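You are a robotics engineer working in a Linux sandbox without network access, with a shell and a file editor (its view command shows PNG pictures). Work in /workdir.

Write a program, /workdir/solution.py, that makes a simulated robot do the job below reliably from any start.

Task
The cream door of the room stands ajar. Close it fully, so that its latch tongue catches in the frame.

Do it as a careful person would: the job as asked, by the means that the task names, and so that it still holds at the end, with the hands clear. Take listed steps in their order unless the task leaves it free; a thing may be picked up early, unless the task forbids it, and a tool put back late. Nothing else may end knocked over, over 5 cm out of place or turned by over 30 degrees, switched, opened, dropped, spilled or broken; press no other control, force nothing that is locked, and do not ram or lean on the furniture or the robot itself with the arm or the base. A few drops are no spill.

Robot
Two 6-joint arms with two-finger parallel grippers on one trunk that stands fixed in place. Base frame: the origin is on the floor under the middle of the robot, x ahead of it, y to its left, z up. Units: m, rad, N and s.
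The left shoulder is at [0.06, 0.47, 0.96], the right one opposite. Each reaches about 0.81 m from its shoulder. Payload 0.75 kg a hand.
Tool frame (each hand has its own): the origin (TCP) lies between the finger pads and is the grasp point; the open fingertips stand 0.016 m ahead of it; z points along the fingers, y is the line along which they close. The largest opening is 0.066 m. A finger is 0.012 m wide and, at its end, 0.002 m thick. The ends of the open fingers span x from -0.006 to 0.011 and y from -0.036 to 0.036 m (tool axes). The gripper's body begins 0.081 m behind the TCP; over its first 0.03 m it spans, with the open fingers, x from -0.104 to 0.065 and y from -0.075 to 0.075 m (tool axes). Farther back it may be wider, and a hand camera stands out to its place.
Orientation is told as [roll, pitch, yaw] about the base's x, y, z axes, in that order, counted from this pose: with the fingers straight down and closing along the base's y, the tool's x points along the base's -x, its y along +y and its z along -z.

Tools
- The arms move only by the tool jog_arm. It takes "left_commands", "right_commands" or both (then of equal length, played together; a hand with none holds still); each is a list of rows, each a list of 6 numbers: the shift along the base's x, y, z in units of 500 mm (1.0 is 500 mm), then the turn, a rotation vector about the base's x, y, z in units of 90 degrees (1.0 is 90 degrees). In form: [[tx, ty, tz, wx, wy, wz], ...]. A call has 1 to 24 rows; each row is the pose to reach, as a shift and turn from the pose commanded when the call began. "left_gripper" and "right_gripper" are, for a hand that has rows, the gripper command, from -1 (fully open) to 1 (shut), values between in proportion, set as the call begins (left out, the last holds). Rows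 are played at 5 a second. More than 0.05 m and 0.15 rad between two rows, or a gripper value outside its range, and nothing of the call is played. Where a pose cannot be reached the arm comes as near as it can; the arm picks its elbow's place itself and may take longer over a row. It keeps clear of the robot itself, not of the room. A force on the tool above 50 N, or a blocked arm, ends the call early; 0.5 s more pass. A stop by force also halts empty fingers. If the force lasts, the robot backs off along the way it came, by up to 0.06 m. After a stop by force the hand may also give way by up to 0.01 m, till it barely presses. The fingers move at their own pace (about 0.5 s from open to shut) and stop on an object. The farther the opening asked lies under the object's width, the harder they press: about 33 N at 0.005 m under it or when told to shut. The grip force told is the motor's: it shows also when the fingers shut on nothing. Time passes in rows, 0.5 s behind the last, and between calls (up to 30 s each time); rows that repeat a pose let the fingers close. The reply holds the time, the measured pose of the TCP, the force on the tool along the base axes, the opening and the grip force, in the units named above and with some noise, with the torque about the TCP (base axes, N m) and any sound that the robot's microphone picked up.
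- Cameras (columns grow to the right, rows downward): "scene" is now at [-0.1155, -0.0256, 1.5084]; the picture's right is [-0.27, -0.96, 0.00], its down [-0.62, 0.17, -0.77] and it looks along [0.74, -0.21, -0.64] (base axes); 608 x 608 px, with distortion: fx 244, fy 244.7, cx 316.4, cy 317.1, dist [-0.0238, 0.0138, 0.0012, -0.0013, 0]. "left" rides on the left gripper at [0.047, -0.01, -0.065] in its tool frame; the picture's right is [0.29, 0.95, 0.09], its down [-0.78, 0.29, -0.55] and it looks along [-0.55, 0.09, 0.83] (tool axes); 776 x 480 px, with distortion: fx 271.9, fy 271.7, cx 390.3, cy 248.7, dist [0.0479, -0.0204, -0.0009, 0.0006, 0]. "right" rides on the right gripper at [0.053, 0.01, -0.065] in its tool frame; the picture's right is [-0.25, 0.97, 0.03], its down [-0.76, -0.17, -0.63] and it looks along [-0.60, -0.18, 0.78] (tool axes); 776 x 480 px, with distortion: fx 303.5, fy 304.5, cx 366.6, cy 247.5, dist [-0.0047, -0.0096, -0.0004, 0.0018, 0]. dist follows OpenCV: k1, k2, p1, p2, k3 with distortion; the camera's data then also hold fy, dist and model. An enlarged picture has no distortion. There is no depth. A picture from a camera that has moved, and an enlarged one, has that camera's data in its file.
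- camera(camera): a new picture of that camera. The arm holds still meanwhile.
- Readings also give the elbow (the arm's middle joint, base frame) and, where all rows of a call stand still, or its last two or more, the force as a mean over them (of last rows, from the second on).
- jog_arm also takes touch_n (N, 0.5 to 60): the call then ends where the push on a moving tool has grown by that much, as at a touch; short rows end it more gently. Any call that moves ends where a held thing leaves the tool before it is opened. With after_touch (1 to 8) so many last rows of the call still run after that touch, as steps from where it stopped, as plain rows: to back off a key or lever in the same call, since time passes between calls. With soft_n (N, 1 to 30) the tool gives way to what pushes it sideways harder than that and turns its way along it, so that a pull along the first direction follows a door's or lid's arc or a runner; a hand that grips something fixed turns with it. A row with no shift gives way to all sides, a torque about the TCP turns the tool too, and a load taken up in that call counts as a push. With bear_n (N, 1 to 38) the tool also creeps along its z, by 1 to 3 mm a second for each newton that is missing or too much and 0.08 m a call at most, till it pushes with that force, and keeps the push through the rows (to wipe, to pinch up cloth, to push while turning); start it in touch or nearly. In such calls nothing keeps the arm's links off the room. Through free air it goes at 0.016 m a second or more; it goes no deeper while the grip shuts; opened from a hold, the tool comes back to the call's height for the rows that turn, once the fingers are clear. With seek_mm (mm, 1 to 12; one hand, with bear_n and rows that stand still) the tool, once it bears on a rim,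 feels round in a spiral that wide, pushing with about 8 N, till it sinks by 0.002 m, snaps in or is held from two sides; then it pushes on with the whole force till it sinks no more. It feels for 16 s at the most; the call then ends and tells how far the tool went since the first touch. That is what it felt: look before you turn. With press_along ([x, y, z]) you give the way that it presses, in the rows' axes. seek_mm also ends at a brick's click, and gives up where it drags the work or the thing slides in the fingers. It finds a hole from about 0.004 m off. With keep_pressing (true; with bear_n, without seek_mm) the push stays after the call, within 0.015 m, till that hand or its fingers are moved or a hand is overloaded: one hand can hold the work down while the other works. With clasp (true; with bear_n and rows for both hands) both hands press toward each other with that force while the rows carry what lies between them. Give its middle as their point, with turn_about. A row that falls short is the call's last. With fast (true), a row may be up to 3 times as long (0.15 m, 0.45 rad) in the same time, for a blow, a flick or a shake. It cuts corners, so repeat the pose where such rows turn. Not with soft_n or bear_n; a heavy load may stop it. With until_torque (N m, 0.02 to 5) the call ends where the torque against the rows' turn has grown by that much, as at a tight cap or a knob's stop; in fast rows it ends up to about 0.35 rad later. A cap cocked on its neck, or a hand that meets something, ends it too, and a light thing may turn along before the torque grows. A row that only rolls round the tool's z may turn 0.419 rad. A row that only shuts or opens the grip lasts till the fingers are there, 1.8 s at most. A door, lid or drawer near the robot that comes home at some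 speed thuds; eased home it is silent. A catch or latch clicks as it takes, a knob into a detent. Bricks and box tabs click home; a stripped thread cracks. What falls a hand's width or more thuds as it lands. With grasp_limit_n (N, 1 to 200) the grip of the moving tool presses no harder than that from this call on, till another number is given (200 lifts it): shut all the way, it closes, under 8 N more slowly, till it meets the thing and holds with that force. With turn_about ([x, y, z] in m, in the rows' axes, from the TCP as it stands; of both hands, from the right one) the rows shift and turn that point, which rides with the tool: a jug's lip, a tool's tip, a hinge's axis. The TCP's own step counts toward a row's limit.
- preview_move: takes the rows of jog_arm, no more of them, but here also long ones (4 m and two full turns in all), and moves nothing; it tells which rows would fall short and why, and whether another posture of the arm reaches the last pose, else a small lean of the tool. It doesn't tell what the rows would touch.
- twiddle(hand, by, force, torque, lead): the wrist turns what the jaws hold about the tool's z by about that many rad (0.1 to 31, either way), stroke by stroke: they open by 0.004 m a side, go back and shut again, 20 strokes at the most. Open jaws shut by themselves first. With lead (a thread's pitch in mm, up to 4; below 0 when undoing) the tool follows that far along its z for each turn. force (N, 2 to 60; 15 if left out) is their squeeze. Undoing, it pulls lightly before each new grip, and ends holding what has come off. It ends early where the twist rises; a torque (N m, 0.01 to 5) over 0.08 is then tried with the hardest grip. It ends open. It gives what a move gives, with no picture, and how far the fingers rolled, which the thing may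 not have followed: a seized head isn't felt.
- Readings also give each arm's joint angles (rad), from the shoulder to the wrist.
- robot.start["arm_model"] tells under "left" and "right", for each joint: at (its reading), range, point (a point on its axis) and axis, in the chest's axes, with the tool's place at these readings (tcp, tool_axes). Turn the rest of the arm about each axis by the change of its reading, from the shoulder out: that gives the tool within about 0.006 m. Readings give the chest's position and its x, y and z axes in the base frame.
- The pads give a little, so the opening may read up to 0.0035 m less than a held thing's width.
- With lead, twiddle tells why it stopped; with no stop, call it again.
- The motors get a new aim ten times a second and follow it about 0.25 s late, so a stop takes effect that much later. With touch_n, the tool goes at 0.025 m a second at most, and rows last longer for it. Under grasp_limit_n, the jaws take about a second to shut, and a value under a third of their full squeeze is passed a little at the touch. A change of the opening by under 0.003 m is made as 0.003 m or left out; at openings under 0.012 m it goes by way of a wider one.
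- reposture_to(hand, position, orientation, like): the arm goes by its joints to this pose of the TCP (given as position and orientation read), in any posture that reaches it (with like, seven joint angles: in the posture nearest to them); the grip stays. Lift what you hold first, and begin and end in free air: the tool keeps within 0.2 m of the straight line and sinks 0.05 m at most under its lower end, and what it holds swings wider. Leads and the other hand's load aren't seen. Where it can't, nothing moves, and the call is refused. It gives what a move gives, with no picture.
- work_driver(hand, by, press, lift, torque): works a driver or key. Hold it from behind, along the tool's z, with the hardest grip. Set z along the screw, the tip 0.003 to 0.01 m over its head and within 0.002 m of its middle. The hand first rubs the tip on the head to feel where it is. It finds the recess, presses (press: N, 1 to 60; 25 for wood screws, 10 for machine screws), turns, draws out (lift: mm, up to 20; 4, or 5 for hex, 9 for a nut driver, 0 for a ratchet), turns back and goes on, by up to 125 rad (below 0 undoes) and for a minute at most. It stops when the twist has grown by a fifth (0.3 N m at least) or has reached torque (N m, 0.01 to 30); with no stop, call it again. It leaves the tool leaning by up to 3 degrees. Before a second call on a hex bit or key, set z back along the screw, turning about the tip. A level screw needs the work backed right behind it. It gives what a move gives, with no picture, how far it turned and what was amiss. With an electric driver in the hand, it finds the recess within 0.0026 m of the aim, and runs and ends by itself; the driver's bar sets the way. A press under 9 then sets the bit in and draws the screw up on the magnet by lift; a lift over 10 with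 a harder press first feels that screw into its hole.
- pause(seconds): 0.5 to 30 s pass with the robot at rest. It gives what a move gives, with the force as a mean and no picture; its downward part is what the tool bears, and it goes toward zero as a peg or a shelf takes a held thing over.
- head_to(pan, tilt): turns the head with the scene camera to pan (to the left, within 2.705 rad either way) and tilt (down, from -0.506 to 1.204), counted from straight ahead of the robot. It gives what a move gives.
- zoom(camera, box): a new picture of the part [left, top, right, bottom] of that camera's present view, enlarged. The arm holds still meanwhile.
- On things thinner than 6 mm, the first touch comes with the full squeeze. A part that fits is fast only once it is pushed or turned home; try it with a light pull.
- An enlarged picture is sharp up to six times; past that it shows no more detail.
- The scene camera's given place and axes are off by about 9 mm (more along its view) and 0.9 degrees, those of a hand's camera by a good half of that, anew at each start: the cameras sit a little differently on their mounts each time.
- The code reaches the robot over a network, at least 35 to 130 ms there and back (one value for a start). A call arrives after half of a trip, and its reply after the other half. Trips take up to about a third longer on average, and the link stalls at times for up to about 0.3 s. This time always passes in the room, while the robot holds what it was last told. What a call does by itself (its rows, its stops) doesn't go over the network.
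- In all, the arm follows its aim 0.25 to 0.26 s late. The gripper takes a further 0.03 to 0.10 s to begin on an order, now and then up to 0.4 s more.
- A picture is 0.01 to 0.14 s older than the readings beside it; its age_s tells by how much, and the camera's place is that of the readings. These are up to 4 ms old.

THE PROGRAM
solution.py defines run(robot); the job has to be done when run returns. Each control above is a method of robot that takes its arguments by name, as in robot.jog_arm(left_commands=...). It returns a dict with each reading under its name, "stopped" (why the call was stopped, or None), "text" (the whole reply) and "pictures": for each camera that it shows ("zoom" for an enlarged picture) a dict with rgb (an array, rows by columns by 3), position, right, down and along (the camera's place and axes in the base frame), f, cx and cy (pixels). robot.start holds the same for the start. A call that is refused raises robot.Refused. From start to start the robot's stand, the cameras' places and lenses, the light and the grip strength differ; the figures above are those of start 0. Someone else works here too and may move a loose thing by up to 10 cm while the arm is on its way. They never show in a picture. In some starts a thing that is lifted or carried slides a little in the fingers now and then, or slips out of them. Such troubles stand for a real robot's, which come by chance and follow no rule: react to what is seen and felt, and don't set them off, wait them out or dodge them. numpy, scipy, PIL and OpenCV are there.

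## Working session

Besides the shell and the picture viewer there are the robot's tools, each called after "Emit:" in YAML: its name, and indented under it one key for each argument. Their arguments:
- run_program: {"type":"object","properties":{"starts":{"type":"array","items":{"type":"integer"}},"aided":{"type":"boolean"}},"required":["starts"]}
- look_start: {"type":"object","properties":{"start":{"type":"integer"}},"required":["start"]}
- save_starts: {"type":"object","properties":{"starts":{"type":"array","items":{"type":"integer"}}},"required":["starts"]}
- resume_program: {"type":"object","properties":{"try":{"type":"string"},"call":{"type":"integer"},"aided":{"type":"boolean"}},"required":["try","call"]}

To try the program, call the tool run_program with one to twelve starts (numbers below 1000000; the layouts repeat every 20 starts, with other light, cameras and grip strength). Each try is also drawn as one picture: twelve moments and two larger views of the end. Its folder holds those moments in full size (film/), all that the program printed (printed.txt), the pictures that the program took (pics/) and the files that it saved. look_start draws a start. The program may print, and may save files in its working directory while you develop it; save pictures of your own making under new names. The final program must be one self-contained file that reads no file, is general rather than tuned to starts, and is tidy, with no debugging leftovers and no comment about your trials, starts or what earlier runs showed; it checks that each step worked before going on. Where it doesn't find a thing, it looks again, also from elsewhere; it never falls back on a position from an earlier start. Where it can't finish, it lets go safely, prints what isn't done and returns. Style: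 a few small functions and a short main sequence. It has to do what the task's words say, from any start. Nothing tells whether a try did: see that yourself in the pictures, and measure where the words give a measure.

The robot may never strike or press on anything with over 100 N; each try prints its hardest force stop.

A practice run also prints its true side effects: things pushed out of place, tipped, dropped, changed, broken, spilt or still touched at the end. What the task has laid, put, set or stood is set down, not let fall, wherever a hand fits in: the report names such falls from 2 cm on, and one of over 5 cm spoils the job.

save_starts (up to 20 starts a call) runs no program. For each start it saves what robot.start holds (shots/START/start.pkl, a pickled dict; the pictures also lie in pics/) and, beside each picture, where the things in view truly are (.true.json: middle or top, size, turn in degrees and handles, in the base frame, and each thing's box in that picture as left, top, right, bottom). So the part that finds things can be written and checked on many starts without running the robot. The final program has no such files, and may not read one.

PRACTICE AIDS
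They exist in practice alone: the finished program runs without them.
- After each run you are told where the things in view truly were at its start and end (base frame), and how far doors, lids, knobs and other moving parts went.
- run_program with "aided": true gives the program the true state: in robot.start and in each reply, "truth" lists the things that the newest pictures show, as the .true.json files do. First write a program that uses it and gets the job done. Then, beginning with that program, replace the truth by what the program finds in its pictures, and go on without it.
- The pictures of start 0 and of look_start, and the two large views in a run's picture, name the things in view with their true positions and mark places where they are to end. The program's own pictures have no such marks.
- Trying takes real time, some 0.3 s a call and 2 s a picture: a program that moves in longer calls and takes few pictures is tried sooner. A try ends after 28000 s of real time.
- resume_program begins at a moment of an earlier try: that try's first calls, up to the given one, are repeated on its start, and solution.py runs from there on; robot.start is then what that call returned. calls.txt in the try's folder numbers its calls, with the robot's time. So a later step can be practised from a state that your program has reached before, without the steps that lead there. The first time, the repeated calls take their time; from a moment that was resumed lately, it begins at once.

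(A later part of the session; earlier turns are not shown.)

View /workdir/my/a.png

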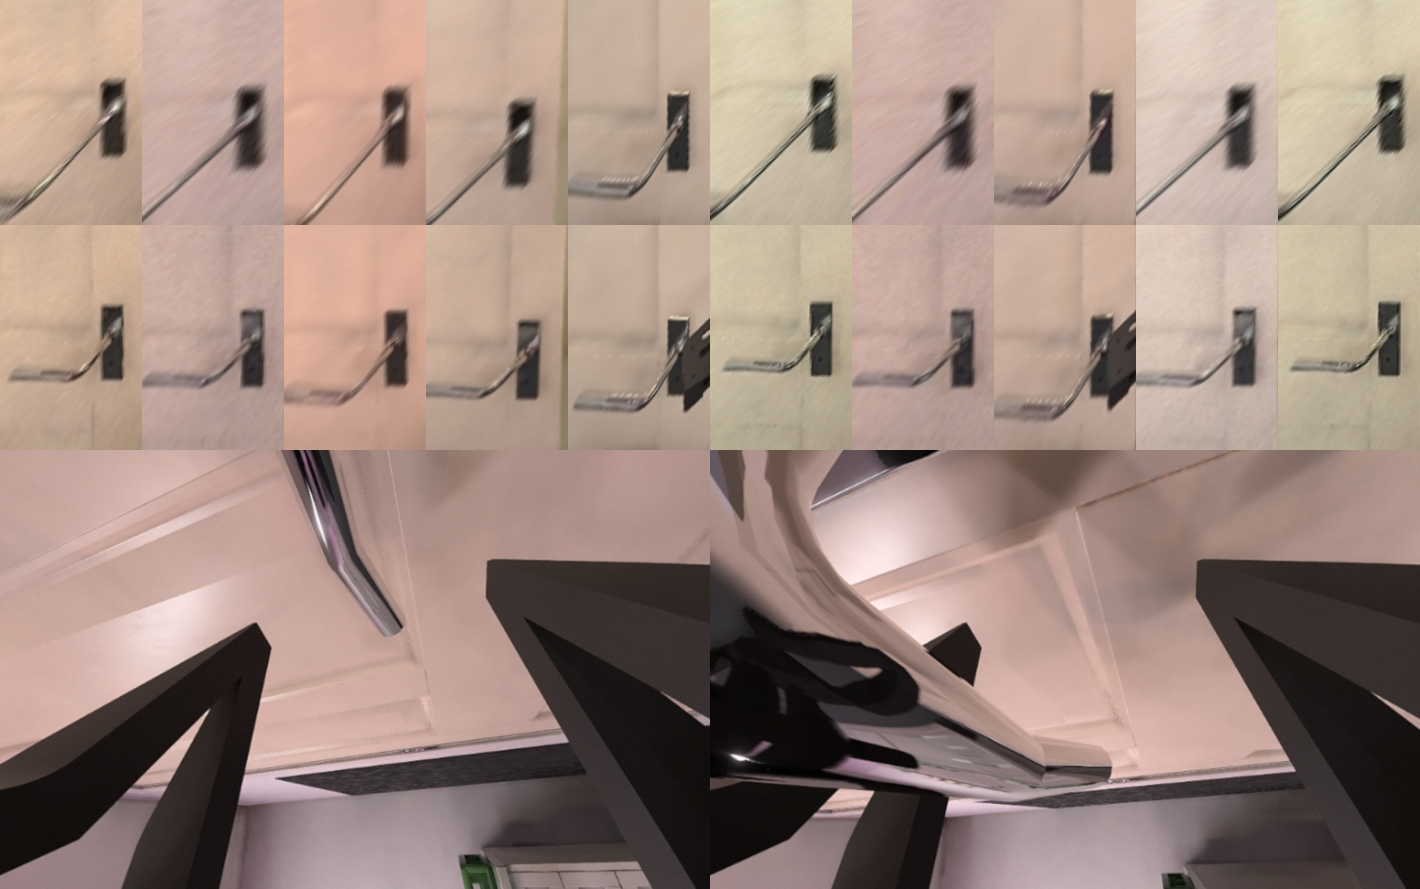

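```bash
cd /workdir && cat my/clean.py
```

```text
"""Close the door that stands ajar and press it home until its latch clicks.

The leaf opens toward the robot and swings shut from left to right, so the left
fingertips start it and the right fingertips finish. The head camera locates the
leaf from its free edge against the dark doorway and from its foot on the floor.
"""
from collections import namedtuple

import cv2
import numpy as np
from scipy.spatial.transform import Rotation

LEAF_WIDTH, LEAF_THICKNESS, FLOOR_GAP = 0.783, 0.042, 0.01
PUSH_RADIUS = LEAF_WIDTH - 0.08         # from the hinge
PUSH_HEIGHT = {"left": 1.135, "right": 1.17}    # keeps the hand well above a door lever
SWING_FORCE, LATCH_FORCE = 12, 45       # N at most
LATCH_STEP = 0.0025
SIDEWAYS_GIVE = 0.00005                 # m a step for each N along the leaf

SHOULDER = {"left": np.array([0.06, 0.47, 0.96]), "right": np.array([0.06, -0.47, 0.96])}
WRIST_TO_TCP, TCP_TO_TIP = 0.2, 0.016
WRIST_REACH, WRIST_BEND = 0.585, 2.05   # a little inside the joints' limits
FINGERS_DOWN = Rotation.from_matrix(np.diag([-1.0, 1.0, -1.0]))
HEAD_VIEWS = ((-0.2, 0.6), (0.0, 0.75), (-0.45, 0.7), (-0.2, 0.45))

Edge = namedtuple("Edge", "normal rays")
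Pose = namedtuple("Pose", "position turn")
Door = namedtuple("Door", "hinge angle")    # angle: from the free edge to the hinge, grows as it shuts


class Unfinished(Exception):
    """A step did not work and cannot be made good."""


def unit(angle):
    return np.array([np.cos(angle), np.sin(angle)])


def outward(angle):
    """Normal of the face that a leaf at this angle turns to the room."""
    return unit(angle + np.pi / 2)


def heading(vector):
    return np.arctan2(vector[1], vector[0])


# ---------------------------------------------------------------- seeing

def edge_rays(picture, sign):
    """Sight lines to where the picture steps lighter (+1) or darker (-1) toward the right."""
    grey = cv2.GaussianBlur(picture["rgb"].mean(axis=2), (0, 0), 1.2)
    slope = sign * np.gradient(grey, axis=1)
    step = sign * (grey[:, 10:] - grey[:, :-10])     # thin lines make none
    before, here, after, shade = slope[:, 4:-6], slope[:, 5:-5], slope[:, 6:-4], grey[:, 5:-5]
    peak = (here > before) & (here >= after) & (here > 2 + 0.05 * shade) & (step > 0.25 * shade)
    if not peak.any():
        return np.empty((0, 3))
    rows, cols = np.nonzero(peak)
    cols = cols + 5 + 0.5 * (before - after)[peak] / (before - 2 * here + after)[peak]
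    lens = np.array([[picture["f"], 0, picture["cx"]], [0, picture["fy"], picture["cy"]], [0, 0, 1]])
    flat = cv2.undistortPoints(np.column_stack([cols, rows])[:, None], lens, np.array(picture["dist"]))
    rays = flat[:, 0] @ [picture["right"], picture["down"]] + picture["along"]
    return rays / np.linalg.norm(rays, axis=1, keepdims=True)


def straight_edges(picture, sign):
    """The longest straight edges, each as a plane through the camera."""
    rays = unused = edge_rays(picture, sign)
    edges, rng, slack = [], np.random.default_rng(0), 0.8 / picture["f"]
    while len(unused) > 25 and len(edges) < 12:
        normals = np.cross(*unused[rng.integers(len(unused), size=(2, 3000))])
        size = np.linalg.norm(normals, axis=1)
        normals = normals[size > 0.01] / size[size > 0.01, None]
        support = (abs(unused @ normals.T) < slack).sum(axis=0)
        if support.max() < 25:
            break
        normal = normals[support.argmax()]
        for pool in (unused, unused, rays):
            on_edge = pool[abs(pool @ normal) < slack]
            normal = np.linalg.eigh(on_edge.T @ on_edge)[1][:, 0]
        edges.append(Edge(normal, on_edge))
        unused = unused[abs(unused @ normal) > 2 * slack]
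    return edges


def uprights(edges):
    return [edge for edge in edges if abs(edge.normal[2]) < 0.06 and len(edge.rays) > 70]


def levelling(edges):
    """The turn that takes out the camera's tilt error, judged by the room's upright edges."""
    normals = np.array([edge.normal * len(edge.rays) ** 1.5 for edge in uprights(edges)])
    up = np.linalg.eigh(normals.T @ normals)[1][:, 0]
    return Rotation.from_rotvec(np.cross(up * np.sign(up[2]), [0, 0, 1]))


def leaf_from(side, foot, eye, level):
    """(support, door) for this far side of a free edge and this foot; None if they make no leaf."""
    sight = unit(heading(level.apply(side.rays).sum(axis=0)))
    normal = level.apply(foot.normal * np.sign(foot.normal[1]))
    angle, drop = heading(normal) - np.pi / 2, eye[2] - FLOOR_GAP
    distance, slant = -drop * normal[2] / np.hypot(*normal[:2]), -sight @ outward(angle)
    if distance < 0.07 or slant < 0.15:
        return None
    corner = sight * (distance + LEAF_THICKNESS) / slant + LEAF_THICKNESS * outward(angle)
    if not 0.25 < np.linalg.norm(corner) < 0.9:
        return None
    rays = level.apply(foot.rays)
    rays = rays[rays[:, 2] < -0.5]
    along = np.sort((rays[:, :2] * drop / -rays[:, 2:] - corner) @ unit(angle))
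    stretch = max(np.split(along, np.flatnonzero(np.diff(along) > 0.04) + 1), key=len)
    if len(stretch) < 25 or not -0.2 < stretch[-1] - LEAF_WIDTH < 0.1:
        return None
    return len(stretch) + len(side.rays), Door(eye[:2] + corner + LEAF_WIDTH * unit(angle), angle)


def open_door_in(picture):
    """The door, if the picture shows it with a dark gap between leaf and frame."""
    darker, lighter = straight_edges(picture, -1), straight_edges(picture, 1)
    jambs = [heading(edge.rays.sum(axis=0)) for edge in uprights(lighter)]
    sides = [edge for edge in uprights(darker)
             if any(0.02 < heading(edge.rays.sum(axis=0)) - jamb < 0.7 for jamb in jambs)]
    if not sides:
        return None
    level = levelling(darker + lighter)
    leaves = [leaf_from(side, foot, picture["position"], level) for side in sides for foot in lighter]
    return max(filter(None, leaves), key=lambda leaf: leaf[0], default=(0, None))[1]


def look(robot, view=HEAD_VIEWS[0]):
    robot.head_to(pan=view[0], tilt=view[1])
    return open_door_in(robot.camera(camera="scene")["pictures"]["scene"])


def find_door(robot):
    for view in HEAD_VIEWS:
        door = look(robot, view)
        if door:
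            return door
    return None


# ---------------------------------------------------------------- poses

def pointing(bearing, dip):
    """Fingers toward this bearing and this far below level."""
    return Rotation.from_euler("yz", [dip - np.pi / 2, bearing]) * FINGERS_DOWN


def tucked(side, radius, bearing, yaw):
    """Fingers down, at this radius and bearing from the shoulder."""
    return Pose(np.append(SHOULDER[side][:2] + radius * unit(bearing), 1.13), pointing(yaw, np.pi / 2))


REST = {"left": tucked("left", 0.25, -0.7, -0.7), "right": tucked("right", 0.27, 1.6, -0.5)}


def push_spot(side, door, standoff):
    """The point this far in front of where that hand pushes the leaf."""
    spot = door.hinge - PUSH_RADIUS * unit(door.angle) + standoff * outward(door.angle)
    return np.append(spot, PUSH_HEIGHT[side])


def tips_at(spot, turn):
    return Pose(spot - turn.apply([0, 0, TCP_TO_TIP]), turn)


def reachable(side, pose):
    fingers = pose.turn.apply([0, 0, 1])
    wrist = pose.position - WRIST_TO_TCP * fingers - SHOULDER[side]
    return np.linalg.norm(wrist) < WRIST_REACH and abs(heading(wrist) - heading(fingers)) < WRIST_BEND


def left_pose(door, standoff):
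    """The left hand at the leaf, in line with its arm."""
    spot = push_spot("left", door, standoff)
    return tips_at(spot, pointing(heading(spot - SHOULDER["left"]), 0.35))


def right_pose(door, standoff):
    """The right hand at the leaf, as square to it as the arm allows; None if out of reach."""
    spot = push_spot("right", door, standoff)
    poses = (tips_at(spot, pointing(door.angle - np.pi / 2 + slant, 0))
             for slant in np.radians(np.arange(0, 46, 3)))
    return next((pose for pose in poses if reachable("right", pose)), None)


# ---------------------------------------------------------------- moving

class Arm:
    """One arm, with the pose that it was last sent to (aim) and its last readings."""

    def __init__(self, robot, side):
        self.robot, self.side = robot, side
        self.read(robot.start)
        self.aim = self.pose

    def read(self, reply):
        self.pose = Pose(np.array(reply[f"{self.side}_position"]),
                         Rotation.from_euler("xyz", reply[f"{self.side}_orientation"]) * FINGERS_DOWN)
        self.force = np.array(reply[f"{self.side}_contact_force"])
        self.stopped = reply["stopped"]
        self.clicked = "click" in reply.get("heard", "")

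    def play(self, poses, **options):
        """One call through these poses with the fingers shut."""
        rows = [np.append((pose.position - self.aim.position) / 0.5,
                          (pose.turn * self.aim.turn.inv()).as_rotvec() / (np.pi / 2)).tolist()
                for pose in poses]
        reply = self.robot.jog_arm(**{f"{self.side}_commands": rows, f"{self.side}_gripper": 1}, **options)
        self.read(reply)
        self.aim = self.pose if self.stopped or "out of reach" in reply["text"] else poses[-1]

    def move(self, waypoints, step=0.025):
        """Go through the waypoints, a step a row, and check that the hand arrives."""
        poses = []
        for start, end in zip([self.aim, *waypoints], waypoints):
            shift, turn = end.position - start.position, (end.turn * start.turn.inv()).as_rotvec()
            count = int(max(np.linalg.norm(shift) / step, np.linalg.norm(turn) / 0.12)) + 1
            poses += [Pose(start.position + part * shift, Rotation.from_rotvec(part * turn) * start.turn)
                      for part in np.arange(1, count + 1) / count]
        for first in range(0, len(poses), 24):
            batch = poses[first:first + 24]
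            self.play(batch)
            if self.stopped or np.linalg.norm(self.pose.position - batch[-1].position) > 0.05:
                raise Unfinished(f"the {self.side} hand did not arrive ({self.stopped or 'it fell short'})")

    def press(self, direction, force, turn):
        """Creep along the direction, pushing with this force at most, while taking up the turn."""
        start = self.aim
        change = (turn * start.turn.inv()).as_rotvec()
        poses = [Pose(start.position, Rotation.from_rotvec(part * change) * start.turn)
                 for part in np.linspace(0.1, 1, 10)]
        self.play(poses, bear_n=force, press_along=[*direction.tolist(), 0])
        self.aim = Pose(self.pose.position, self.aim.turn)


def leave_sweep(right, door):
    """Bring the right hand out of the gap and round the free edge to the room's side."""
    shoulder = SHOULDER["right"][:2]
    edge = door.hinge - LEAF_WIDTH * unit(door.angle) - LEAF_THICKNESS * outward(door.angle) - shoulder
    radius = np.clip(np.linalg.norm(edge) - 0.16, 0.11, 0.22)
    bearing = (heading(right.pose.position[:2] - shoulder) + heading(edge)) / 2
    arc = zip(np.linspace(bearing, 1.2, 4), np.linspace(0, -0.5, 4))
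    right.move([tucked("right", radius, *stage) for stage in arc] + [REST["right"]], step=0.015)


def swing_over(left, door):
    """Push the leaf toward the right arm, as far as the left one reaches."""
    arc = [left_pose(Door(door.hinge, door.angle + swing), 0) for swing in np.arange(0, 0.22, 0.01)]
    arc = [pose for pose in arc if reachable("left", pose)]
    if arc:
        before = left_pose(door, 0.1)
        try:
            left.move([before])
            left.move(arc, step=0.008)
        finally:
            left.move([before, REST["left"]])


def hand_over(robot, left, door):
    """Swing the leaf till it is seen within the right arm's reach; returns where it stands."""
    for _ in range(3):
        swing_over(left, door)
        door = find_door(robot)
        if not door:
            raise Unfinished("the door was not seen again after the first push")
        if right_pose(door, 0.05):
            return door
    raise Unfinished("the door stays out of the right arm's reach")


def touched_door(right, hinge):
    """The door as the right fingertips feel it."""
    return Door(hinge, heading(hinge - right.pose.position[:2]) + TCP_TO_TIP / PUSH_RADIUS)


def swing_to_frame(right, hinge):
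    """Follow the leaf round its hinge with a light push till it stops giving way."""
    for _ in range(15):
        start, door = right.pose.position, touched_door(right, hinge)
        pose = right_pose(door, 0) or right.aim
        right.press(-outward(door.angle + 0.03), SWING_FORCE, pose.turn)
        if right.clicked or right.stopped or np.linalg.norm(right.pose.position - start) < 0.01:
            return


def press_latch(right, hinge):
    """Push on in small steps till the latch clicks, easing off any load along the leaf."""
    for _ in range(80):
        angle = touched_door(right, hinge).angle
        if right.clicked or right.force[:2] @ outward(angle) > LATCH_FORCE:
            return
        shift = SIDEWAYS_GIVE * (right.force[:2] @ unit(angle)) * unit(angle) - LATCH_STEP * outward(angle - 0.25)
        right.play([Pose(right.aim.position + np.append(shift, 0), right.aim.turn)])
        if right.stopped:
            return


def push_home(right, door):
    """Shut the leaf with the right fingertips and take them away; tells whether the latch clicked."""
    before = right_pose(door, 0.05)
    approach = Pose(before.position - np.append(0.12 * unit(door.angle), 0), pointing(-0.3, 0.6))
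    try:
        right.move([approach, before], step=0.02)
        swing_to_frame(right, door.hinge)
        press_latch(right, door.hinge)
        clicked = right.clicked
        right.move([Pose(right.aim.position + np.append(0.06 * outward(door.angle + 0.4), 0), right.aim.turn)], step=0.015)
        return clicked
    finally:
        right.move([approach, REST["right"]], step=0.02)


def close_door(robot):
    left, right = Arm(robot, "left"), Arm(robot, "right")
    left.move([REST["left"]])
    door = find_door(robot)
    if not door:
        raise Unfinished("no open door was seen")
    leave_sweep(right, door)
    door = hand_over(robot, left, door)
    for _ in range(3):
        if push_home(right, door) and not look(robot):
            return
    raise Unfinished("its latch did not catch")


def run(robot):
    try:
        close_door(robot)
        print("The door is shut: its latch clicked and no gap shows.")
    except (Unfinished, robot.Refused) as reason:
        print(f"Closing the door is not done: {reason}.")
```

```bash
cd /workdir && cat solution.py; cat my/dbg.txt; ls; ls my; ls tries 2>/dev/null | tail -30
```

```text
"""Close the door that stands ajar and press it home until its latch clicks.

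The leaf opens toward the robot and swings shut from left to right, so the left
fingertips start it and the right fingertips finish. The head camera locates the
leaf from its free edge against the dark doorway and from its foot on the floor.
"""
from collections import namedtuple

import cv2
import numpy as np
from scipy.spatial.transform import Rotation

LEAF_WIDTH, LEAF_THICKNESS, FLOOR_GAP = 0.783, 0.042, 0.01
PUSH_RADIUS = LEAF_WIDTH - 0.08         # from the hinge
PUSH_HEIGHT = {"left": 1.135, "right": 1.17}    # keeps the hand well above a door lever
SWING_FORCE, LATCH_FORCE = 12, 45       # N at most
LATCH_STEP = 0.0025
SIDEWAYS_GIVE = 0.00005                 # m a step for each N along the leaf

SHOULDER = {"left": np.array([0.06, 0.47, 0.96]), "right": np.array([0.06, -0.47, 0.96])}
WRIST_TO_TCP, TCP_TO_TIP = 0.2, 0.016
WRIST_REACH, WRIST_BEND = 0.585, 2.05   # a little inside the joints' limits
FINGERS_DOWN = Rotation.from_matrix(np.diag([-1.0, 1.0, -1.0]))
HEAD_VIEWS = ((-0.2, 0.6), (0.0, 0.75), (-0.45, 0.7), (-0.2, 0.45))

Edge = namedtuple("Edge", "normal rays")
Pose = namedtuple("Pose", "position turn")
Door = namedtuple("Door", "hinge angle")    # angle: from the free edge to the hinge, grows as it shuts


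class Unfinished(Exception):
    """A step did not work and cannot be made good."""


def unit(angle):
    return np.array([np.cos(angle), np.sin(angle)])


def outward(angle):
    """Normal of the face that a leaf at this angle turns to the room."""
    return unit(angle + np.pi / 2)


def heading(vector):
    return np.arctan2(vector[1], vector[0])


# ---------------------------------------------------------------- seeing

def edge_rays(picture, sign):
    """Sight lines to where the picture steps lighter (+1) or darker (-1) toward the right."""
    grey = cv2.GaussianBlur(picture["rgb"].mean(axis=2), (0, 0), 1.2)
    slope = sign * np.gradient(grey, axis=1)
    step = sign * (grey[:, 10:] - grey[:, :-10])     # thin lines make none
    before, here, after, shade = slope[:, 4:-6], slope[:, 5:-5], slope[:, 6:-4], grey[:, 5:-5]
    peak = (here > before) & (here >= after) & (here > 2 + 0.05 * shade) & (step > 0.25 * shade)
    if not peak.any():
        return np.empty((0, 3))
    rows, cols = np.nonzero(peak)
    cols = cols + 5 + 0.5 * (before - after)[peak] / (before - 2 * here + after)[peak]
    lens = np.array([[picture["f"], 0, picture["cx"]], [0, picture["fy"], picture["cy"]], [0, 0, 1]])
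    flat = cv2.undistortPoints(np.column_stack([cols, rows])[:, None], lens, np.array(picture["dist"]))
    rays = flat[:, 0] @ [picture["right"], picture["down"]] + picture["along"]
    return rays / np.linalg.norm(rays, axis=1, keepdims=True)


def straight_edges(picture, sign):
    """The longest straight edges, each as a plane through the camera."""
    rays = unused = edge_rays(picture, sign)
    edges, rng, slack = [], np.random.default_rng(0), 0.8 / picture["f"]
    while len(unused) > 25 and len(edges) < 12:
        normals = np.cross(*unused[rng.integers(len(unused), size=(2, 3000))])
        size = np.linalg.norm(normals, axis=1)
        normals = normals[size > 0.01] / size[size > 0.01, None]
        support = (abs(unused @ normals.T) < slack).sum(axis=0)
        if support.max() < 25:
            break
        normal = normals[support.argmax()]
        for pool in (unused, unused, rays):
            on_edge = pool[abs(pool @ normal) < slack]
            normal = np.linalg.eigh(on_edge.T @ on_edge)[1][:, 0]
        edges.append(Edge(normal, on_edge))
        unused = unused[abs(unused @ normal) > 2 * slack]
    return edges


def uprights(edges):
    return [edge for edge in edges if abs(edge.normal[2]) < 0.06 and len(edge.rays) > 70]


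def levelling(edges):
    """The turn that takes out the camera's tilt error, judged by the room's upright edges."""
    normals = np.array([edge.normal * len(edge.rays) ** 1.5 for edge in uprights(edges)])
    up = np.linalg.eigh(normals.T @ normals)[1][:, 0]
    return Rotation.from_rotvec(np.cross(up * np.sign(up[2]), [0, 0, 1]))


def leaf_from(side, foot, eye, level):
    """(support, door) for this far side of a free edge and this foot; None if they make no leaf."""
    sight = unit(heading(level.apply(side.rays).sum(axis=0)))
    normal = level.apply(foot.normal * np.sign(foot.normal[1]))
    angle, drop = heading(normal) - np.pi / 2, eye[2] - FLOOR_GAP
    distance, slant = -drop * normal[2] / np.hypot(*normal[:2]), -sight @ outward(angle)
    if distance < 0.07 or slant < 0.15:
        return None
    corner = sight * (distance + LEAF_THICKNESS) / slant + LEAF_THICKNESS * outward(angle)
    if not 0.25 < np.linalg.norm(corner) < 0.9:
        return None
    rays = level.apply(foot.rays)
    rays = rays[rays[:, 2] < -0.5]
    along = np.sort((rays[:, :2] * drop / -rays[:, 2:] - corner) @ unit(angle))
    stretch = max(np.split(along, np.flatnonzero(np.diff(along) > 0.04) + 1), key=len)
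    if len(stretch) < 25 or not -0.2 < stretch[-1] - LEAF_WIDTH < 0.1:
        return None
    return len(stretch) + len(side.rays), Door(eye[:2] + corner + LEAF_WIDTH * unit(angle), angle)


def open_door_in(picture):
    """The door, if the picture shows it with a dark gap between leaf and frame."""
    darker, lighter = straight_edges(picture, -1), straight_edges(picture, 1)
    jambs = [heading(edge.rays.sum(axis=0)) for edge in uprights(lighter)]
    sides = [edge for edge in uprights(darker)
             if any(0.02 < heading(edge.rays.sum(axis=0)) - jamb < 0.7 for jamb in jambs)]
    if not sides:
        return None
    level = levelling(darker + lighter)
    leaves = [leaf_from(side, foot, picture["position"], level) for side in sides for foot in lighter]
    return max(filter(None, leaves), key=lambda leaf: leaf[0], default=(0, None))[1]


def look(robot, view=HEAD_VIEWS[0]):
    robot.head_to(pan=view[0], tilt=view[1])
    return open_door_in(robot.camera(camera="scene")["pictures"]["scene"])


def find_door(robot):
    for view in HEAD_VIEWS:
        door = look(robot, view)
        if door:
            return door
    return None


# ---------------------------------------------------------------- poses

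def pointing(bearing, dip):
    """Fingers toward this bearing and this far below level."""
    return Rotation.from_euler("yz", [dip - np.pi / 2, bearing]) * FINGERS_DOWN


def tucked(side, radius, bearing, yaw):
    """Fingers down, at this radius and bearing from the shoulder."""
    return Pose(np.append(SHOULDER[side][:2] + radius * unit(bearing), 1.13), pointing(yaw, np.pi / 2))


REST = {"left": tucked("left", 0.25, -0.7, -0.7), "right": tucked("right", 0.27, 1.6, -0.5)}


def push_spot(side, door, standoff):
    """The point this far in front of where that hand pushes the leaf."""
    spot = door.hinge - PUSH_RADIUS * unit(door.angle) + standoff * outward(door.angle)
    return np.append(spot, PUSH_HEIGHT[side])


def tips_at(spot, turn):
    return Pose(spot - turn.apply([0, 0, TCP_TO_TIP]), turn)


def reachable(side, pose):
    fingers = pose.turn.apply([0, 0, 1])
    wrist = pose.position - WRIST_TO_TCP * fingers - SHOULDER[side]
    return np.linalg.norm(wrist) < WRIST_REACH and abs(heading(wrist) - heading(fingers)) < WRIST_BEND


def left_pose(door, standoff):
    """The left hand at the leaf, in line with its arm."""
    spot = push_spot("left", door, standoff)
    return tips_at(spot, pointing(heading(spot - SHOULDER["left"]), 0.35))


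def right_pose(door, standoff):
    """The right hand at the leaf, as square to it as the arm allows; None if out of reach."""
    spot = push_spot("right", door, standoff)
    poses = (tips_at(spot, pointing(door.angle - np.pi / 2 + slant, 0))
             for slant in np.radians(np.arange(0, 46, 3)))
    return next((pose for pose in poses if reachable("right", pose)), None)


# ---------------------------------------------------------------- moving

class Arm:
    """One arm, with the pose that it was last sent to (aim) and its last readings."""

    def __init__(self, robot, side):
        self.robot, self.side, self.grip = robot, side, 1
        self.read(robot.start)
        self.aim = self.pose

    def read(self, reply):
        self.pose = Pose(np.array(reply[f"{self.side}_position"]),
                         Rotation.from_euler("xyz", reply[f"{self.side}_orientation"]) * FINGERS_DOWN)
        self.force = np.array(reply[f"{self.side}_contact_force"])
        self.stopped = reply["stopped"]; self.reply = reply
        self.clicked = "click" in reply.get("heard", "")

    def play(self, poses, **options):
        """One call through these poses with the fingers shut."""
        rows = [np.append((pose.position - self.aim.position) / 0.5,
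                          (pose.turn * self.aim.turn.inv()).as_rotvec() / (np.pi / 2)).tolist()
                for pose in poses]
        reply = self.robot.jog_arm(**{f"{self.side}_commands": rows, f"{self.side}_gripper": self.grip}, **options)
        self.read(reply)
        self.aim = self.pose if self.stopped or "out of reach" in reply["text"] else poses[-1]

    def move(self, waypoints, step=0.025):
        """Go through the waypoints, a step a row, and check that the hand arrives."""
        poses = []
        for start, end in zip([self.aim, *waypoints], waypoints):
            shift, turn = end.position - start.position, (end.turn * start.turn.inv()).as_rotvec()
            count = int(max(np.linalg.norm(shift) / step, np.linalg.norm(turn) / 0.12)) + 1
            poses += [Pose(start.position + part * shift, Rotation.from_rotvec(part * turn) * start.turn)
                      for part in np.arange(1, count + 1) / count]
        for first in range(0, len(poses), 24):
            batch = poses[first:first + 24]
            self.play(batch)
            if self.stopped or np.linalg.norm(self.pose.position - batch[-1].position) > 0.05:
                raise Unfinished(f"the {self.side} hand did not arrive ({self.stopped or 'it fell short'})")

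    def press(self, direction, force, turn):
        """Creep along the direction, pushing with this force at most, while taking up the turn."""
        start = self.aim
        change = (turn * start.turn.inv()).as_rotvec()
        poses = [Pose(start.position, Rotation.from_rotvec(part * change) * start.turn)
                 for part in np.linspace(0.1, 1, 10)]
        self.play(poses, bear_n=force, press_along=[*direction.tolist(), 0])
        self.aim = Pose(self.pose.position, self.aim.turn)


def leave_sweep(right, door):
    """Bring the right hand out of the gap and round the free edge to the room's side."""
    shoulder = SHOULDER["right"][:2]
    edge = door.hinge - LEAF_WIDTH * unit(door.angle) - LEAF_THICKNESS * outward(door.angle) - shoulder
    radius = np.clip(np.linalg.norm(edge) - 0.16, 0.11, 0.22)
    bearing = (heading(right.pose.position[:2] - shoulder) + heading(edge)) / 2
    arc = zip(np.linspace(bearing, 1.2, 4), np.linspace(0, -0.5, 4))
    right.move([tucked("right", radius, *stage) for stage in arc] + [REST["right"]], step=0.015)


def swing_over(left, door):
    """Push the leaf toward the right arm, as far as the left one reaches."""
    arc = [left_pose(Door(door.hinge, door.angle + swing), 0) for swing in np.arange(0, 0.22, 0.01)]
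    arc = [pose for pose in arc if reachable("left", pose)]
    if arc:
        before = left_pose(door, 0.1)
        try:
            left.move([before])
            left.move(arc, step=0.008)
        finally:
            left.move([before, REST["left"]])


def hand_over(robot, left, door):
    """Swing the leaf till it is seen within the right arm's reach; returns where it stands."""
    for _ in range(3):
        swing_over(left, door)
        door = find_door(robot)
        if not door:
            raise Unfinished("the door was not seen again after the first push")
        if right_pose(door, 0.05):
            return door
    raise Unfinished("the door stays out of the right arm's reach")


def touched_door(right, hinge):
    """The door as the right fingertips feel it."""
    return Door(hinge, heading(hinge - right.pose.position[:2]) + TCP_TO_TIP / PUSH_RADIUS)


def swing_to_frame(right, hinge):
    """Follow the leaf round its hinge with a light push till it stops giving way."""
    for _ in range(15):
        start, door = right.pose.position, touched_door(right, hinge)
        pose = right_pose(door, 0) or right.aim
        right.press(-outward(door.angle + 0.03), SWING_FORCE, pose.turn)
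        if right.clicked or right.stopped or np.linalg.norm(right.pose.position - start) < 0.01:
            return


def press_latch(right, hinge):
    """Push on in small steps till the latch clicks, easing off any load along the leaf."""
    for _ in range(80):
        angle = touched_door(right, hinge).angle
        if right.clicked or right.force[:2] @ outward(angle) > LATCH_FORCE:
            return
        shift = SIDEWAYS_GIVE * (right.force[:2] @ unit(angle)) * unit(angle) - LATCH_STEP * outward(angle - 0.25)
        right.play([Pose(right.aim.position + np.append(shift, 0), right.aim.turn)])
        if right.stopped:
            return


def push_home(right, door):
    """Shut the leaf with the right fingertips and take them away; tells whether the latch clicked."""
    before = right_pose(door, 0.05)
    approach = Pose(before.position - np.append(0.12 * unit(door.angle), 0), pointing(-0.3, 0.6))
    try:
        right.move([approach, before], step=0.02)
        swing_to_frame(right, door.hinge)
        press_latch(right, door.hinge)
        clicked = right.clicked
        right.move([Pose(right.aim.position + np.append(0.06 * outward(door.angle + 0.4), 0), right.aim.turn)], step=0.015)
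        return clicked
    finally:
        right.move([approach, REST["right"]], step=0.02)


def close_door(robot):
    left, right = Arm(robot, "left"), Arm(robot, "right")
    left.move([REST["left"]])
    door = find_door(robot)
    if not door:
        raise Unfinished("no open door was seen")
    leave_sweep(right, door)
    door = hand_over(robot, left, door)
    for _ in range(3):
        if push_home(right, door) and not look(robot):
            return
    raise Unfinished("its latch did not catch")


def run(robot):
    try:
        close_door(robot)
        print("The door is shut: its latch clicked and no gap shows.")
    except (Unfinished, robot.Refused) as reason:
        print(f"Closing the door is not done: {reason}.")

def run(robot):
    right = Arm(robot, 'right'); hinge = np.array([1.141, 0.279]); ang = np.radians(45.9 - 1.5)
    def show(tag):
        r = robot.camera(camera='scene'); T = r['truth']; T = T['things'] if isinstance(T, dict) else T
        p = right.reply
        print(tag, right.aim.position.round(3), right.pose.position.round(3), right.force, p['right_ft_torque'], p['right_grip_width'], p['right_joint angles'], p.get('heard'), right.stopped, 'reach' in p['text'], [x['now'] for x in T])
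    def pt(along, off): return np.append(hinge - along * unit(ang) + off * outward(ang), 1.025)
    turn = pointing(ang - np.pi / 2 + 0.36, 0) * Rotation.from_euler('z', -np.pi / 2)
    out = np.append(outward(ang), 0)
    right.move([Pose(right.aim.position + 0.12 * out, pointing(ang - np.pi / 2 + 0.36, 0))])
    right.grip = -1
    right.move([Pose(pt(0.655, 0.12), turn)]); show('before'); robot.camera(camera='right')
    right.move([Pose(pt(0.655, 0.05), turn)], step=0.01); show('at'); robot.camera(camera='right')
    right.grip = 1
    right.play([right.aim] * 4); show('held')
    g = right.aim; piv = pt(0.72, 0.05)
    def P(a, d):
        R = Rotation.from_rotvec(a * out)
        return Pose(piv + R.apply(g.position - piv) - d * out, R * g.turn)
    for a, d in [(.2, 0), (.4, 0), (.6, 0), (.75, 0), (.75, .015), (.75, .035), (.4, .035), (0, .035)]:
        right.move([P(a, d)], step=0.005); show((a, d))
    right.move([P(0, .02)]); right.grip = -1
    right.play([right.aim] * 4); show('open')
    right.move([Pose(pt(0.655, 0.12), turn)]); show('away')


_run, _look = run, look
class Spy:
    def __init__(s, r): s.r = r; s.start = r.start; s.Refused = r.Refused
    def head_to(s, **k): return s.r.head_to(**k)
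    def camera(s, **k):
        s.last = s.r.camera(**k); return s.last
    def jog_arm(s, **k):
        rep = s.r.jog_arm(**k); d = 'left' if 'left_commands' in k else 'right'
        print(d[0], k.get('bear_n', ''), np.round(rep[d + '_position'], 3).tolist(), 'F', np.round(rep[d + '_contact_force']).astype(int).tolist(), rep['t'], *[(a, v) for a, v in rep.items() if a not in s.start and 'allow' not in a and 'mean' not in a])
        return rep
def look(robot, view=HEAD_VIEWS[0]):
    d = _look(robot, view)
    print('look', d and (d.hinge.round(3).tolist(), round(float(np.degrees(d.angle)), 1)))
    return d
def run(robot): _run(Spy(robot))
my
pics
runs
shots
solution.py
start0
a.png
clean.py
dbg.txt
exp1.py
fake.py
geo.py
kin.py
m0.png
m1.png
m2.png
m3.png
t1.py
t2.py
t3.py
t4.py
t5.py
vis.py
```

```bash
cd /workdir && ls runs | tail -20; for s in 172 30; do echo == $s; grep -v "^l " runs/010_start$s/printed.txt | cut -c1-170 | tail -42; done; cat my/t5.py; cat my/fake.py
```

```text
003_start0
004_start0
005_start0
006_start0
006_start10
006_start32
008_start0
008_start10
008_start19
008_start3
008_start52
008_start7
009_start7
010_start10
010_start172
010_start30
010_start7
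011_start30
012_start30
013_start30
== 172
look ([0.963, -0.02], 14.6)
r  [0.084, -0.316, 1.131] F [0, -8, -8] 9.4
r  [0.052, -0.204, 1.13] F [1, -10, -8] 11.6
look ([0.962, -0.02], 15.9)
r  [0.256, -0.159, 1.172] F [-2, 0, 5] 29.2
r 12 [0.27, -0.2, 1.164] F [0, 16, 0] 31.8
r 12 [0.284, -0.244, 1.166] F [2, 15, 0] 34.3
r 12 [0.3, -0.283, 1.166] F [3, 14, 1] 36.9
r 12 [0.316, -0.318, 1.167] F [3, 14, 1] 39.5
r 12 [0.332, -0.348, 1.167] F [2, 9, -2] 42.1
r 12 [0.354, -0.388, 1.167] F [1, 6, -1] 44.6
r 12 [0.372, -0.414, 1.166] F [3, 7, -2] 47.2
r 12 [0.391, -0.436, 1.166] F [8, 12, 0] 49.8
r 12 [0.408, -0.459, 1.165] F [-4, 17, 0] 52.4
r 12 [0.408, -0.459, 1.165] F [-5, 16, 0] 54.9
r  [0.408, -0.46, 1.165] F [-8, 18, -1] 55.7
r  [0.41, -0.462, 1.165] F [-7, 18, 0] 56.5
r  [0.411, -0.463, 1.165] F [-11, 20, 1] 57.3
r  [0.414, -0.47, 1.166] F [2, 8, 0] 58.0 ('heard', 'click')
r  [0.377, -0.427, 1.168] F [1, -2, -3] 59.6
r  [0.072, -0.201, 1.142] F [-2, 14, 9] 65.0
r  [0.053, -0.204, 1.133] F [-2, 13, 8] 66.0
look None
The door is shut: its latch clicked and no gap shows.
== 30
r  [0.63, -0.206, 1.176] F [-18, 32, 5] 117.6 ('stops so far', 1)
r  [0.631, -0.206, 1.176] F [-21, 30, 5] 118.4 ('stops so far', 1)
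r  [0.631, -0.204, 1.175] F [-10, -9, -6] 119.5 ('stops so far', 2) ('stopped in row 1 (right hand)', 'the arm was blocked (hand on something outside); the commanded pose
r  [0.587, -0.167, 1.162] F [19, 20, 3] 121.1 ('stops so far', 2)
r  [0.143, -0.173, 1.148] F [2, 15, 11] 126.5 ('stops so far', 2)
r  [0.052, -0.201, 1.141] F [0, 13, 10] 128.2 ('stops so far', 2)
r  [0.469, -0.069, 1.178] F [-11, -22, -8] 133.7 ('stops so far', 2)
r  [0.499, -0.052, 1.176] F [-13, -23, -8] 134.7 ('stops so far', 2)
r 12 [0.528, -0.086, 1.158] F [14, 25, 2] 137.4 ('stops so far', 2)
r 12 [0.556, -0.129, 1.158] F [10, 12, -1] 140.0 ('stops so far', 2)
r 12 [0.583, -0.173, 1.166] F [-10, -11, -7] 142.7 ('stops so far', 2)
r 12 [0.615, -0.213, 1.168] F [-4, -2, -3] 145.3 ('stops so far', 2)
r 12 [0.62, -0.213, 1.173] F [-37, -16, -10] 147.9 ('stops so far', 2)
r  [0.62, -0.213, 1.173] F [-5, 14, 4] 148.7 ('stops so far', 2)
r  [0.62, -0.213, 1.173] F [-12, 10, 2] 149.6 ('stops so far', 2)
r  [0.62, -0.213, 1.173] F [-4, 21, 5] 150.4 ('stops so far', 2)
r  [0.621, -0.212, 1.173] F [-10, 16, 3] 151.2 ('stops so far', 2)
r  [0.621, -0.212, 1.173] F [-3, 25, 7] 152.0 ('stops so far', 2)
r  [0.621, -0.212, 1.173] F [-18, 13, 1] 152.8 ('stops so far', 2)
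r  [0.622, -0.212, 1.173] F [-8, 24, 6] 153.7 ('stops so far', 2)
r  [0.622, -0.213, 1.173] F [-8, 25, 6] 154.5 ('stops so far', 2)
r  [0.623, -0.212, 1.173] F [-16, 18, 3] 155.3 ('stops so far', 2)
r  [0.623, -0.212, 1.173] F [-8, 27, 6] 156.2 ('stops so far', 2)
r  [0.624, -0.212, 1.173] F [-25, 13, -1] 157.0 ('stops so far', 2)
r  [0.624, -0.211, 1.173] F [-11, 25, 5] 157.8 ('stops so far', 2)
r  [0.625, -0.21, 1.173] F [-12, 26, 5] 158.7 ('stops so far', 2)
r  [0.626, -0.21, 1.172] F [-10, 28, 6] 159.5 ('stops so far', 2)
r  [0.626, -0.209, 1.172] F [-18, 24, 3] 160.3 ('stops so far', 2)
r  [0.627, -0.208, 1.173] F [-18, 25, 2] 161.1 ('stops so far', 2)
r  [0.628, -0.208, 1.173] F [-26, 18, 0] 162.0 ('stops so far', 2)
r  [0.628, -0.208, 1.172] F [-14, 30, 5] 162.8 ('stops so far', 2)
r  [0.629, -0.207, 1.172] F [-18, 27, 2] 163.6 ('stops so far', 2)
r  [0.63, -0.207, 1.173] F [-14, 31, 5] 164.5 ('stops so far', 2)
r  [0.63, -0.206, 1.173] F [-25, 24, 1] 165.3 ('stops so far', 2)
r  [0.631, -0.205, 1.173] F [-20, 29, 3] 166.1 ('stops so far', 2)
r  [0.631, -0.205, 1.173] F [-14, 34, 7] 167.0 ('stops so far', 2)
r  [0.632, -0.205, 1.173] F [-32, 19, -2] 167.8 ('stops so far', 2)
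r  [0.632, -0.204, 1.172] F [-8, -6, -4] 168.9 ('stops so far', 3) ('stopped in row 1 (right hand)', 'the arm was blocked (hand on something outside); the commanded pose 
r  [0.591, -0.164, 1.158] F [21, 22, 4] 170.6 ('stops so far', 3)
r  [0.143, -0.175, 1.148] F [3, 15, 8] 176.0 ('stops so far', 3)
r  [0.051, -0.2, 1.141] F [1, 14, 10] 177.6 ('stops so far', 3)
Closing the door is not done: its latch did not catch.
from t2 import *; from geo import load; import os
def patch(p,d,res=.002):
    al=np.arange(.50,.783,res); z=np.arange(1.25,.8,-res); A,Z=np.meshgrid(al,z)
    X=np.dstack([d.hinge-A[...,None]*sol.unit(d.angle),Z])-p['position']
    K=np.array([[p['f'],0,p['cx']],[0,p['fy'],p['cy']],[0,0,1]]); R=np.array([p['right'],p['down'],p['along']])
    u=cv2.projectPoints(X.reshape(-1,3)@R.T,np.zeros(3),np.zeros(3),K,p['dist'])[0].reshape(*A.shape,2).astype('float32')
    return cv2.remap(np.ascontiguousarray(p['rgb'][:,:,::-1]),u,None,cv2.INTER_LINEAR)
if __name__=='__main__':
    ps=[]
    for r in sorted(glob.glob('runs/008_*')+glob.glob('runs/010_*')):
        f=sorted(glob.glob(r+'/pics/*scene.png')); ps+=[pic(f[1]),pic(f[2])]
    ims=[patch(p,sol.open_door_in(p)) for p in ps]
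    top=np.vstack([np.hstack(ims[0::2]),np.hstack(ims[1::2])])
    h=np.hstack([cv2.imread(f) for f in sorted(glob.glob('runs/013_start30/pics/*right.png'))[-2:]])
    h=cv2.resize(h,(top.shape[1],h.shape[0]*top.shape[1]//h.shape[1]))
    cv2.imwrite('my/a.png',np.vstack([top,h]))
import sys; sys.path.insert(0,'/workdir')
import numpy as np, clean as sol
from scipy.spatial.transform import Rotation as Rot
from kin import *
def hand_pts():
    P=[]
    for z in np.linspace(-.08,.016,6): P.append([0,0,z,.002+(.016-z)*.35])
    for y in np.linspace(-.075,.075,7):
        for x in(-.025,.025):
            for z in(-.081,-.12): P.append([x,y,z,0])
    for y in(-.022,.022):
        for z in(-.081,-.125): P.append([-.104,y,z,0]);P.append([-.06,y,z,0])
    P.append([.053,0,-.065,.018])
    return np.array(P)
HP=hand_pts()
def box(q,lo,hi):
    d=np.maximum(np.array(lo)-q,q-np.array(hi)); return np.linalg.norm(np.maximum(d,0),axis=1)+np.minimum(d.max(1),0)
class Fake:
    class Refused(Exception): pass
    def __init__(s,n):
        s.start,_=load(n); s.H,s.a,s.w=door(n); s.log={}; s.phase='park'
        s.P={k:(np.array(s.start[k+'_position']),Rot.from_euler('xyz',s.start[k+'_orientation'])*sol.FINGERS_DOWN) for k in S}
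    def rec(s,k,v,f=min):
        if s.phase=='sweep' and k in('wall','r sweep'): s.__dict__.setdefault('tr',{}).setdefault(k,[]).append(round(float(v),3))
        s.log[k]=f(s.log.get(k,v),v)
    def loc(s,X,a): return np.c_[-(X[:,:2]-s.H)@unit(a),(X[:,:2]-s.H)@unit(a+np.pi/2),X[:,2]]
    def set(s,side,p,R):
        s.P[side]=(p,R); z=R.apply([0,0,1]); k=ik(side,p,z)
        tip=p+.016*z; q=s.loc(tip[None],s.a)[0]
        if q[0]<.783 and -.03<q[1]<0: s.a+=-q[1]/q[0]
        X=np.vstack([p+R.apply(HP[:,:3]),np.linspace(k['W'],k['E'],8),np.linspace(k['E'],S[side],5),[k['W']+.05*z]]); r=np.r_[HP[:,3],[.05,.05,.05,.03,.03,.05,.06,.07],[.07,.06,.03,.03,.06],.04]
        q=s.loc(X,s.a); d=box(q,[0,-.042,0],[.783,0,2])-r
        s.rec(side[0]+' '+s.phase,(d if s.phase in('park','sweep') else d[6:]).min())
        if s.phase=='home' and q[5,0]>.76: s.rec('tip',d[:6].min())
        s.rec('lever',(box(q,[.59,-.11,1.005],[.74,.07,1.04])-r).min())
        q=s.loc(X,s.w); s.rec('wall',(box(q,[.785,-.15,0],[3,.02,2])-r).min())
        s.rec(side[0]+'D',k['D'],max); s.rec(side[0]+'bend',k['bend'],max if side=='right' else min)
    def jog_arm(s,**kw):
        side='left' if 'left_commands' in kw else 'right'; rows=np.array(kw[side+'_commands']); p,R=s.P[side]; rep=dict(stopped=None,text=''); c=np.zeros(3)
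        for row in rows:
            if 'bear_n' in kw and s.a<s.w-(.026 if kw['bear_n']<24 else 0): c=c+.006*np.array(kw['press_along'])
            s.set(side,p+row[:3]*.5+c,Rot.from_rotvec(row[3:]*np.pi/2)*R)
        if s.a>=s.w and 'slant' not in s.log:
            rep['heard']='click'; s.log['slant']=np.degrees(sol.heading(s.P[side][1].apply([0,0,1]))-s.w)+90; s.log['rad']=np.linalg.norm(s.P[side][0][:2]-s.H)
        for k in S: rep[k+'_contact_force']=[0,0,0]; rep[k+'_position']=s.P[k][0]; rep[k+'_orientation']=(s.P[k][1]*sol.FINGERS_DOWN.inv()).as_euler('xyz')
        return rep
def wrap(name,ph):
    f=getattr(sol,name)
    def g(arm,*a):
        arm.robot.phase=ph
        if ph=='home': arm.robot.log['over']=np.degrees(arm.robot.w-arm.robot.a)
        return f(arm,*a)
    setattr(sol,name,g)
wrap('leave_sweep','sweep');wrap('swing_over','push');wrap('push_home','home')
err=np.zeros(2)
sol.look=lambda r,view=None: sol.Door(r.H+err,r.a) if r.w-r.a>.1 else None
import warnings,io,contextlib; warnings.simplefilter('ignore')
if __name__=='__main__':
  if len(sys.argv)>1: err[:]=[float(x) for x in sys.argv[1:3]]
  L=[]
  import os; N=sorted(map(int,os.listdir('shots')))
  for n in N:
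    r=Fake(n); o=io.StringIO()
    with contextlib.redirect_stdout(o): sol.run(r)
    L.append(r.log)
    if n%20==12: print(n,r.start['right_position'],{k:v[:9] for k,v in r.tr.items()})
    if n in(0,3,7,10,12,32,19,18) or 'not' in o.getvalue(): print(n,' '.join('%s %.3f'%kv for kv in r.log.items()),o.getvalue() if 'not' in o.getvalue() else '')
  for k in L[0]:
    v=np.array([l.get(k,np.nan) for l in L]); print(k,'%.3f (%d) .. %.3f (%d)'%(np.nanmin(v),N[np.nanargmin(v)],np.nanmax(v),N[np.nanargmax(v)]),end=' | ')
```

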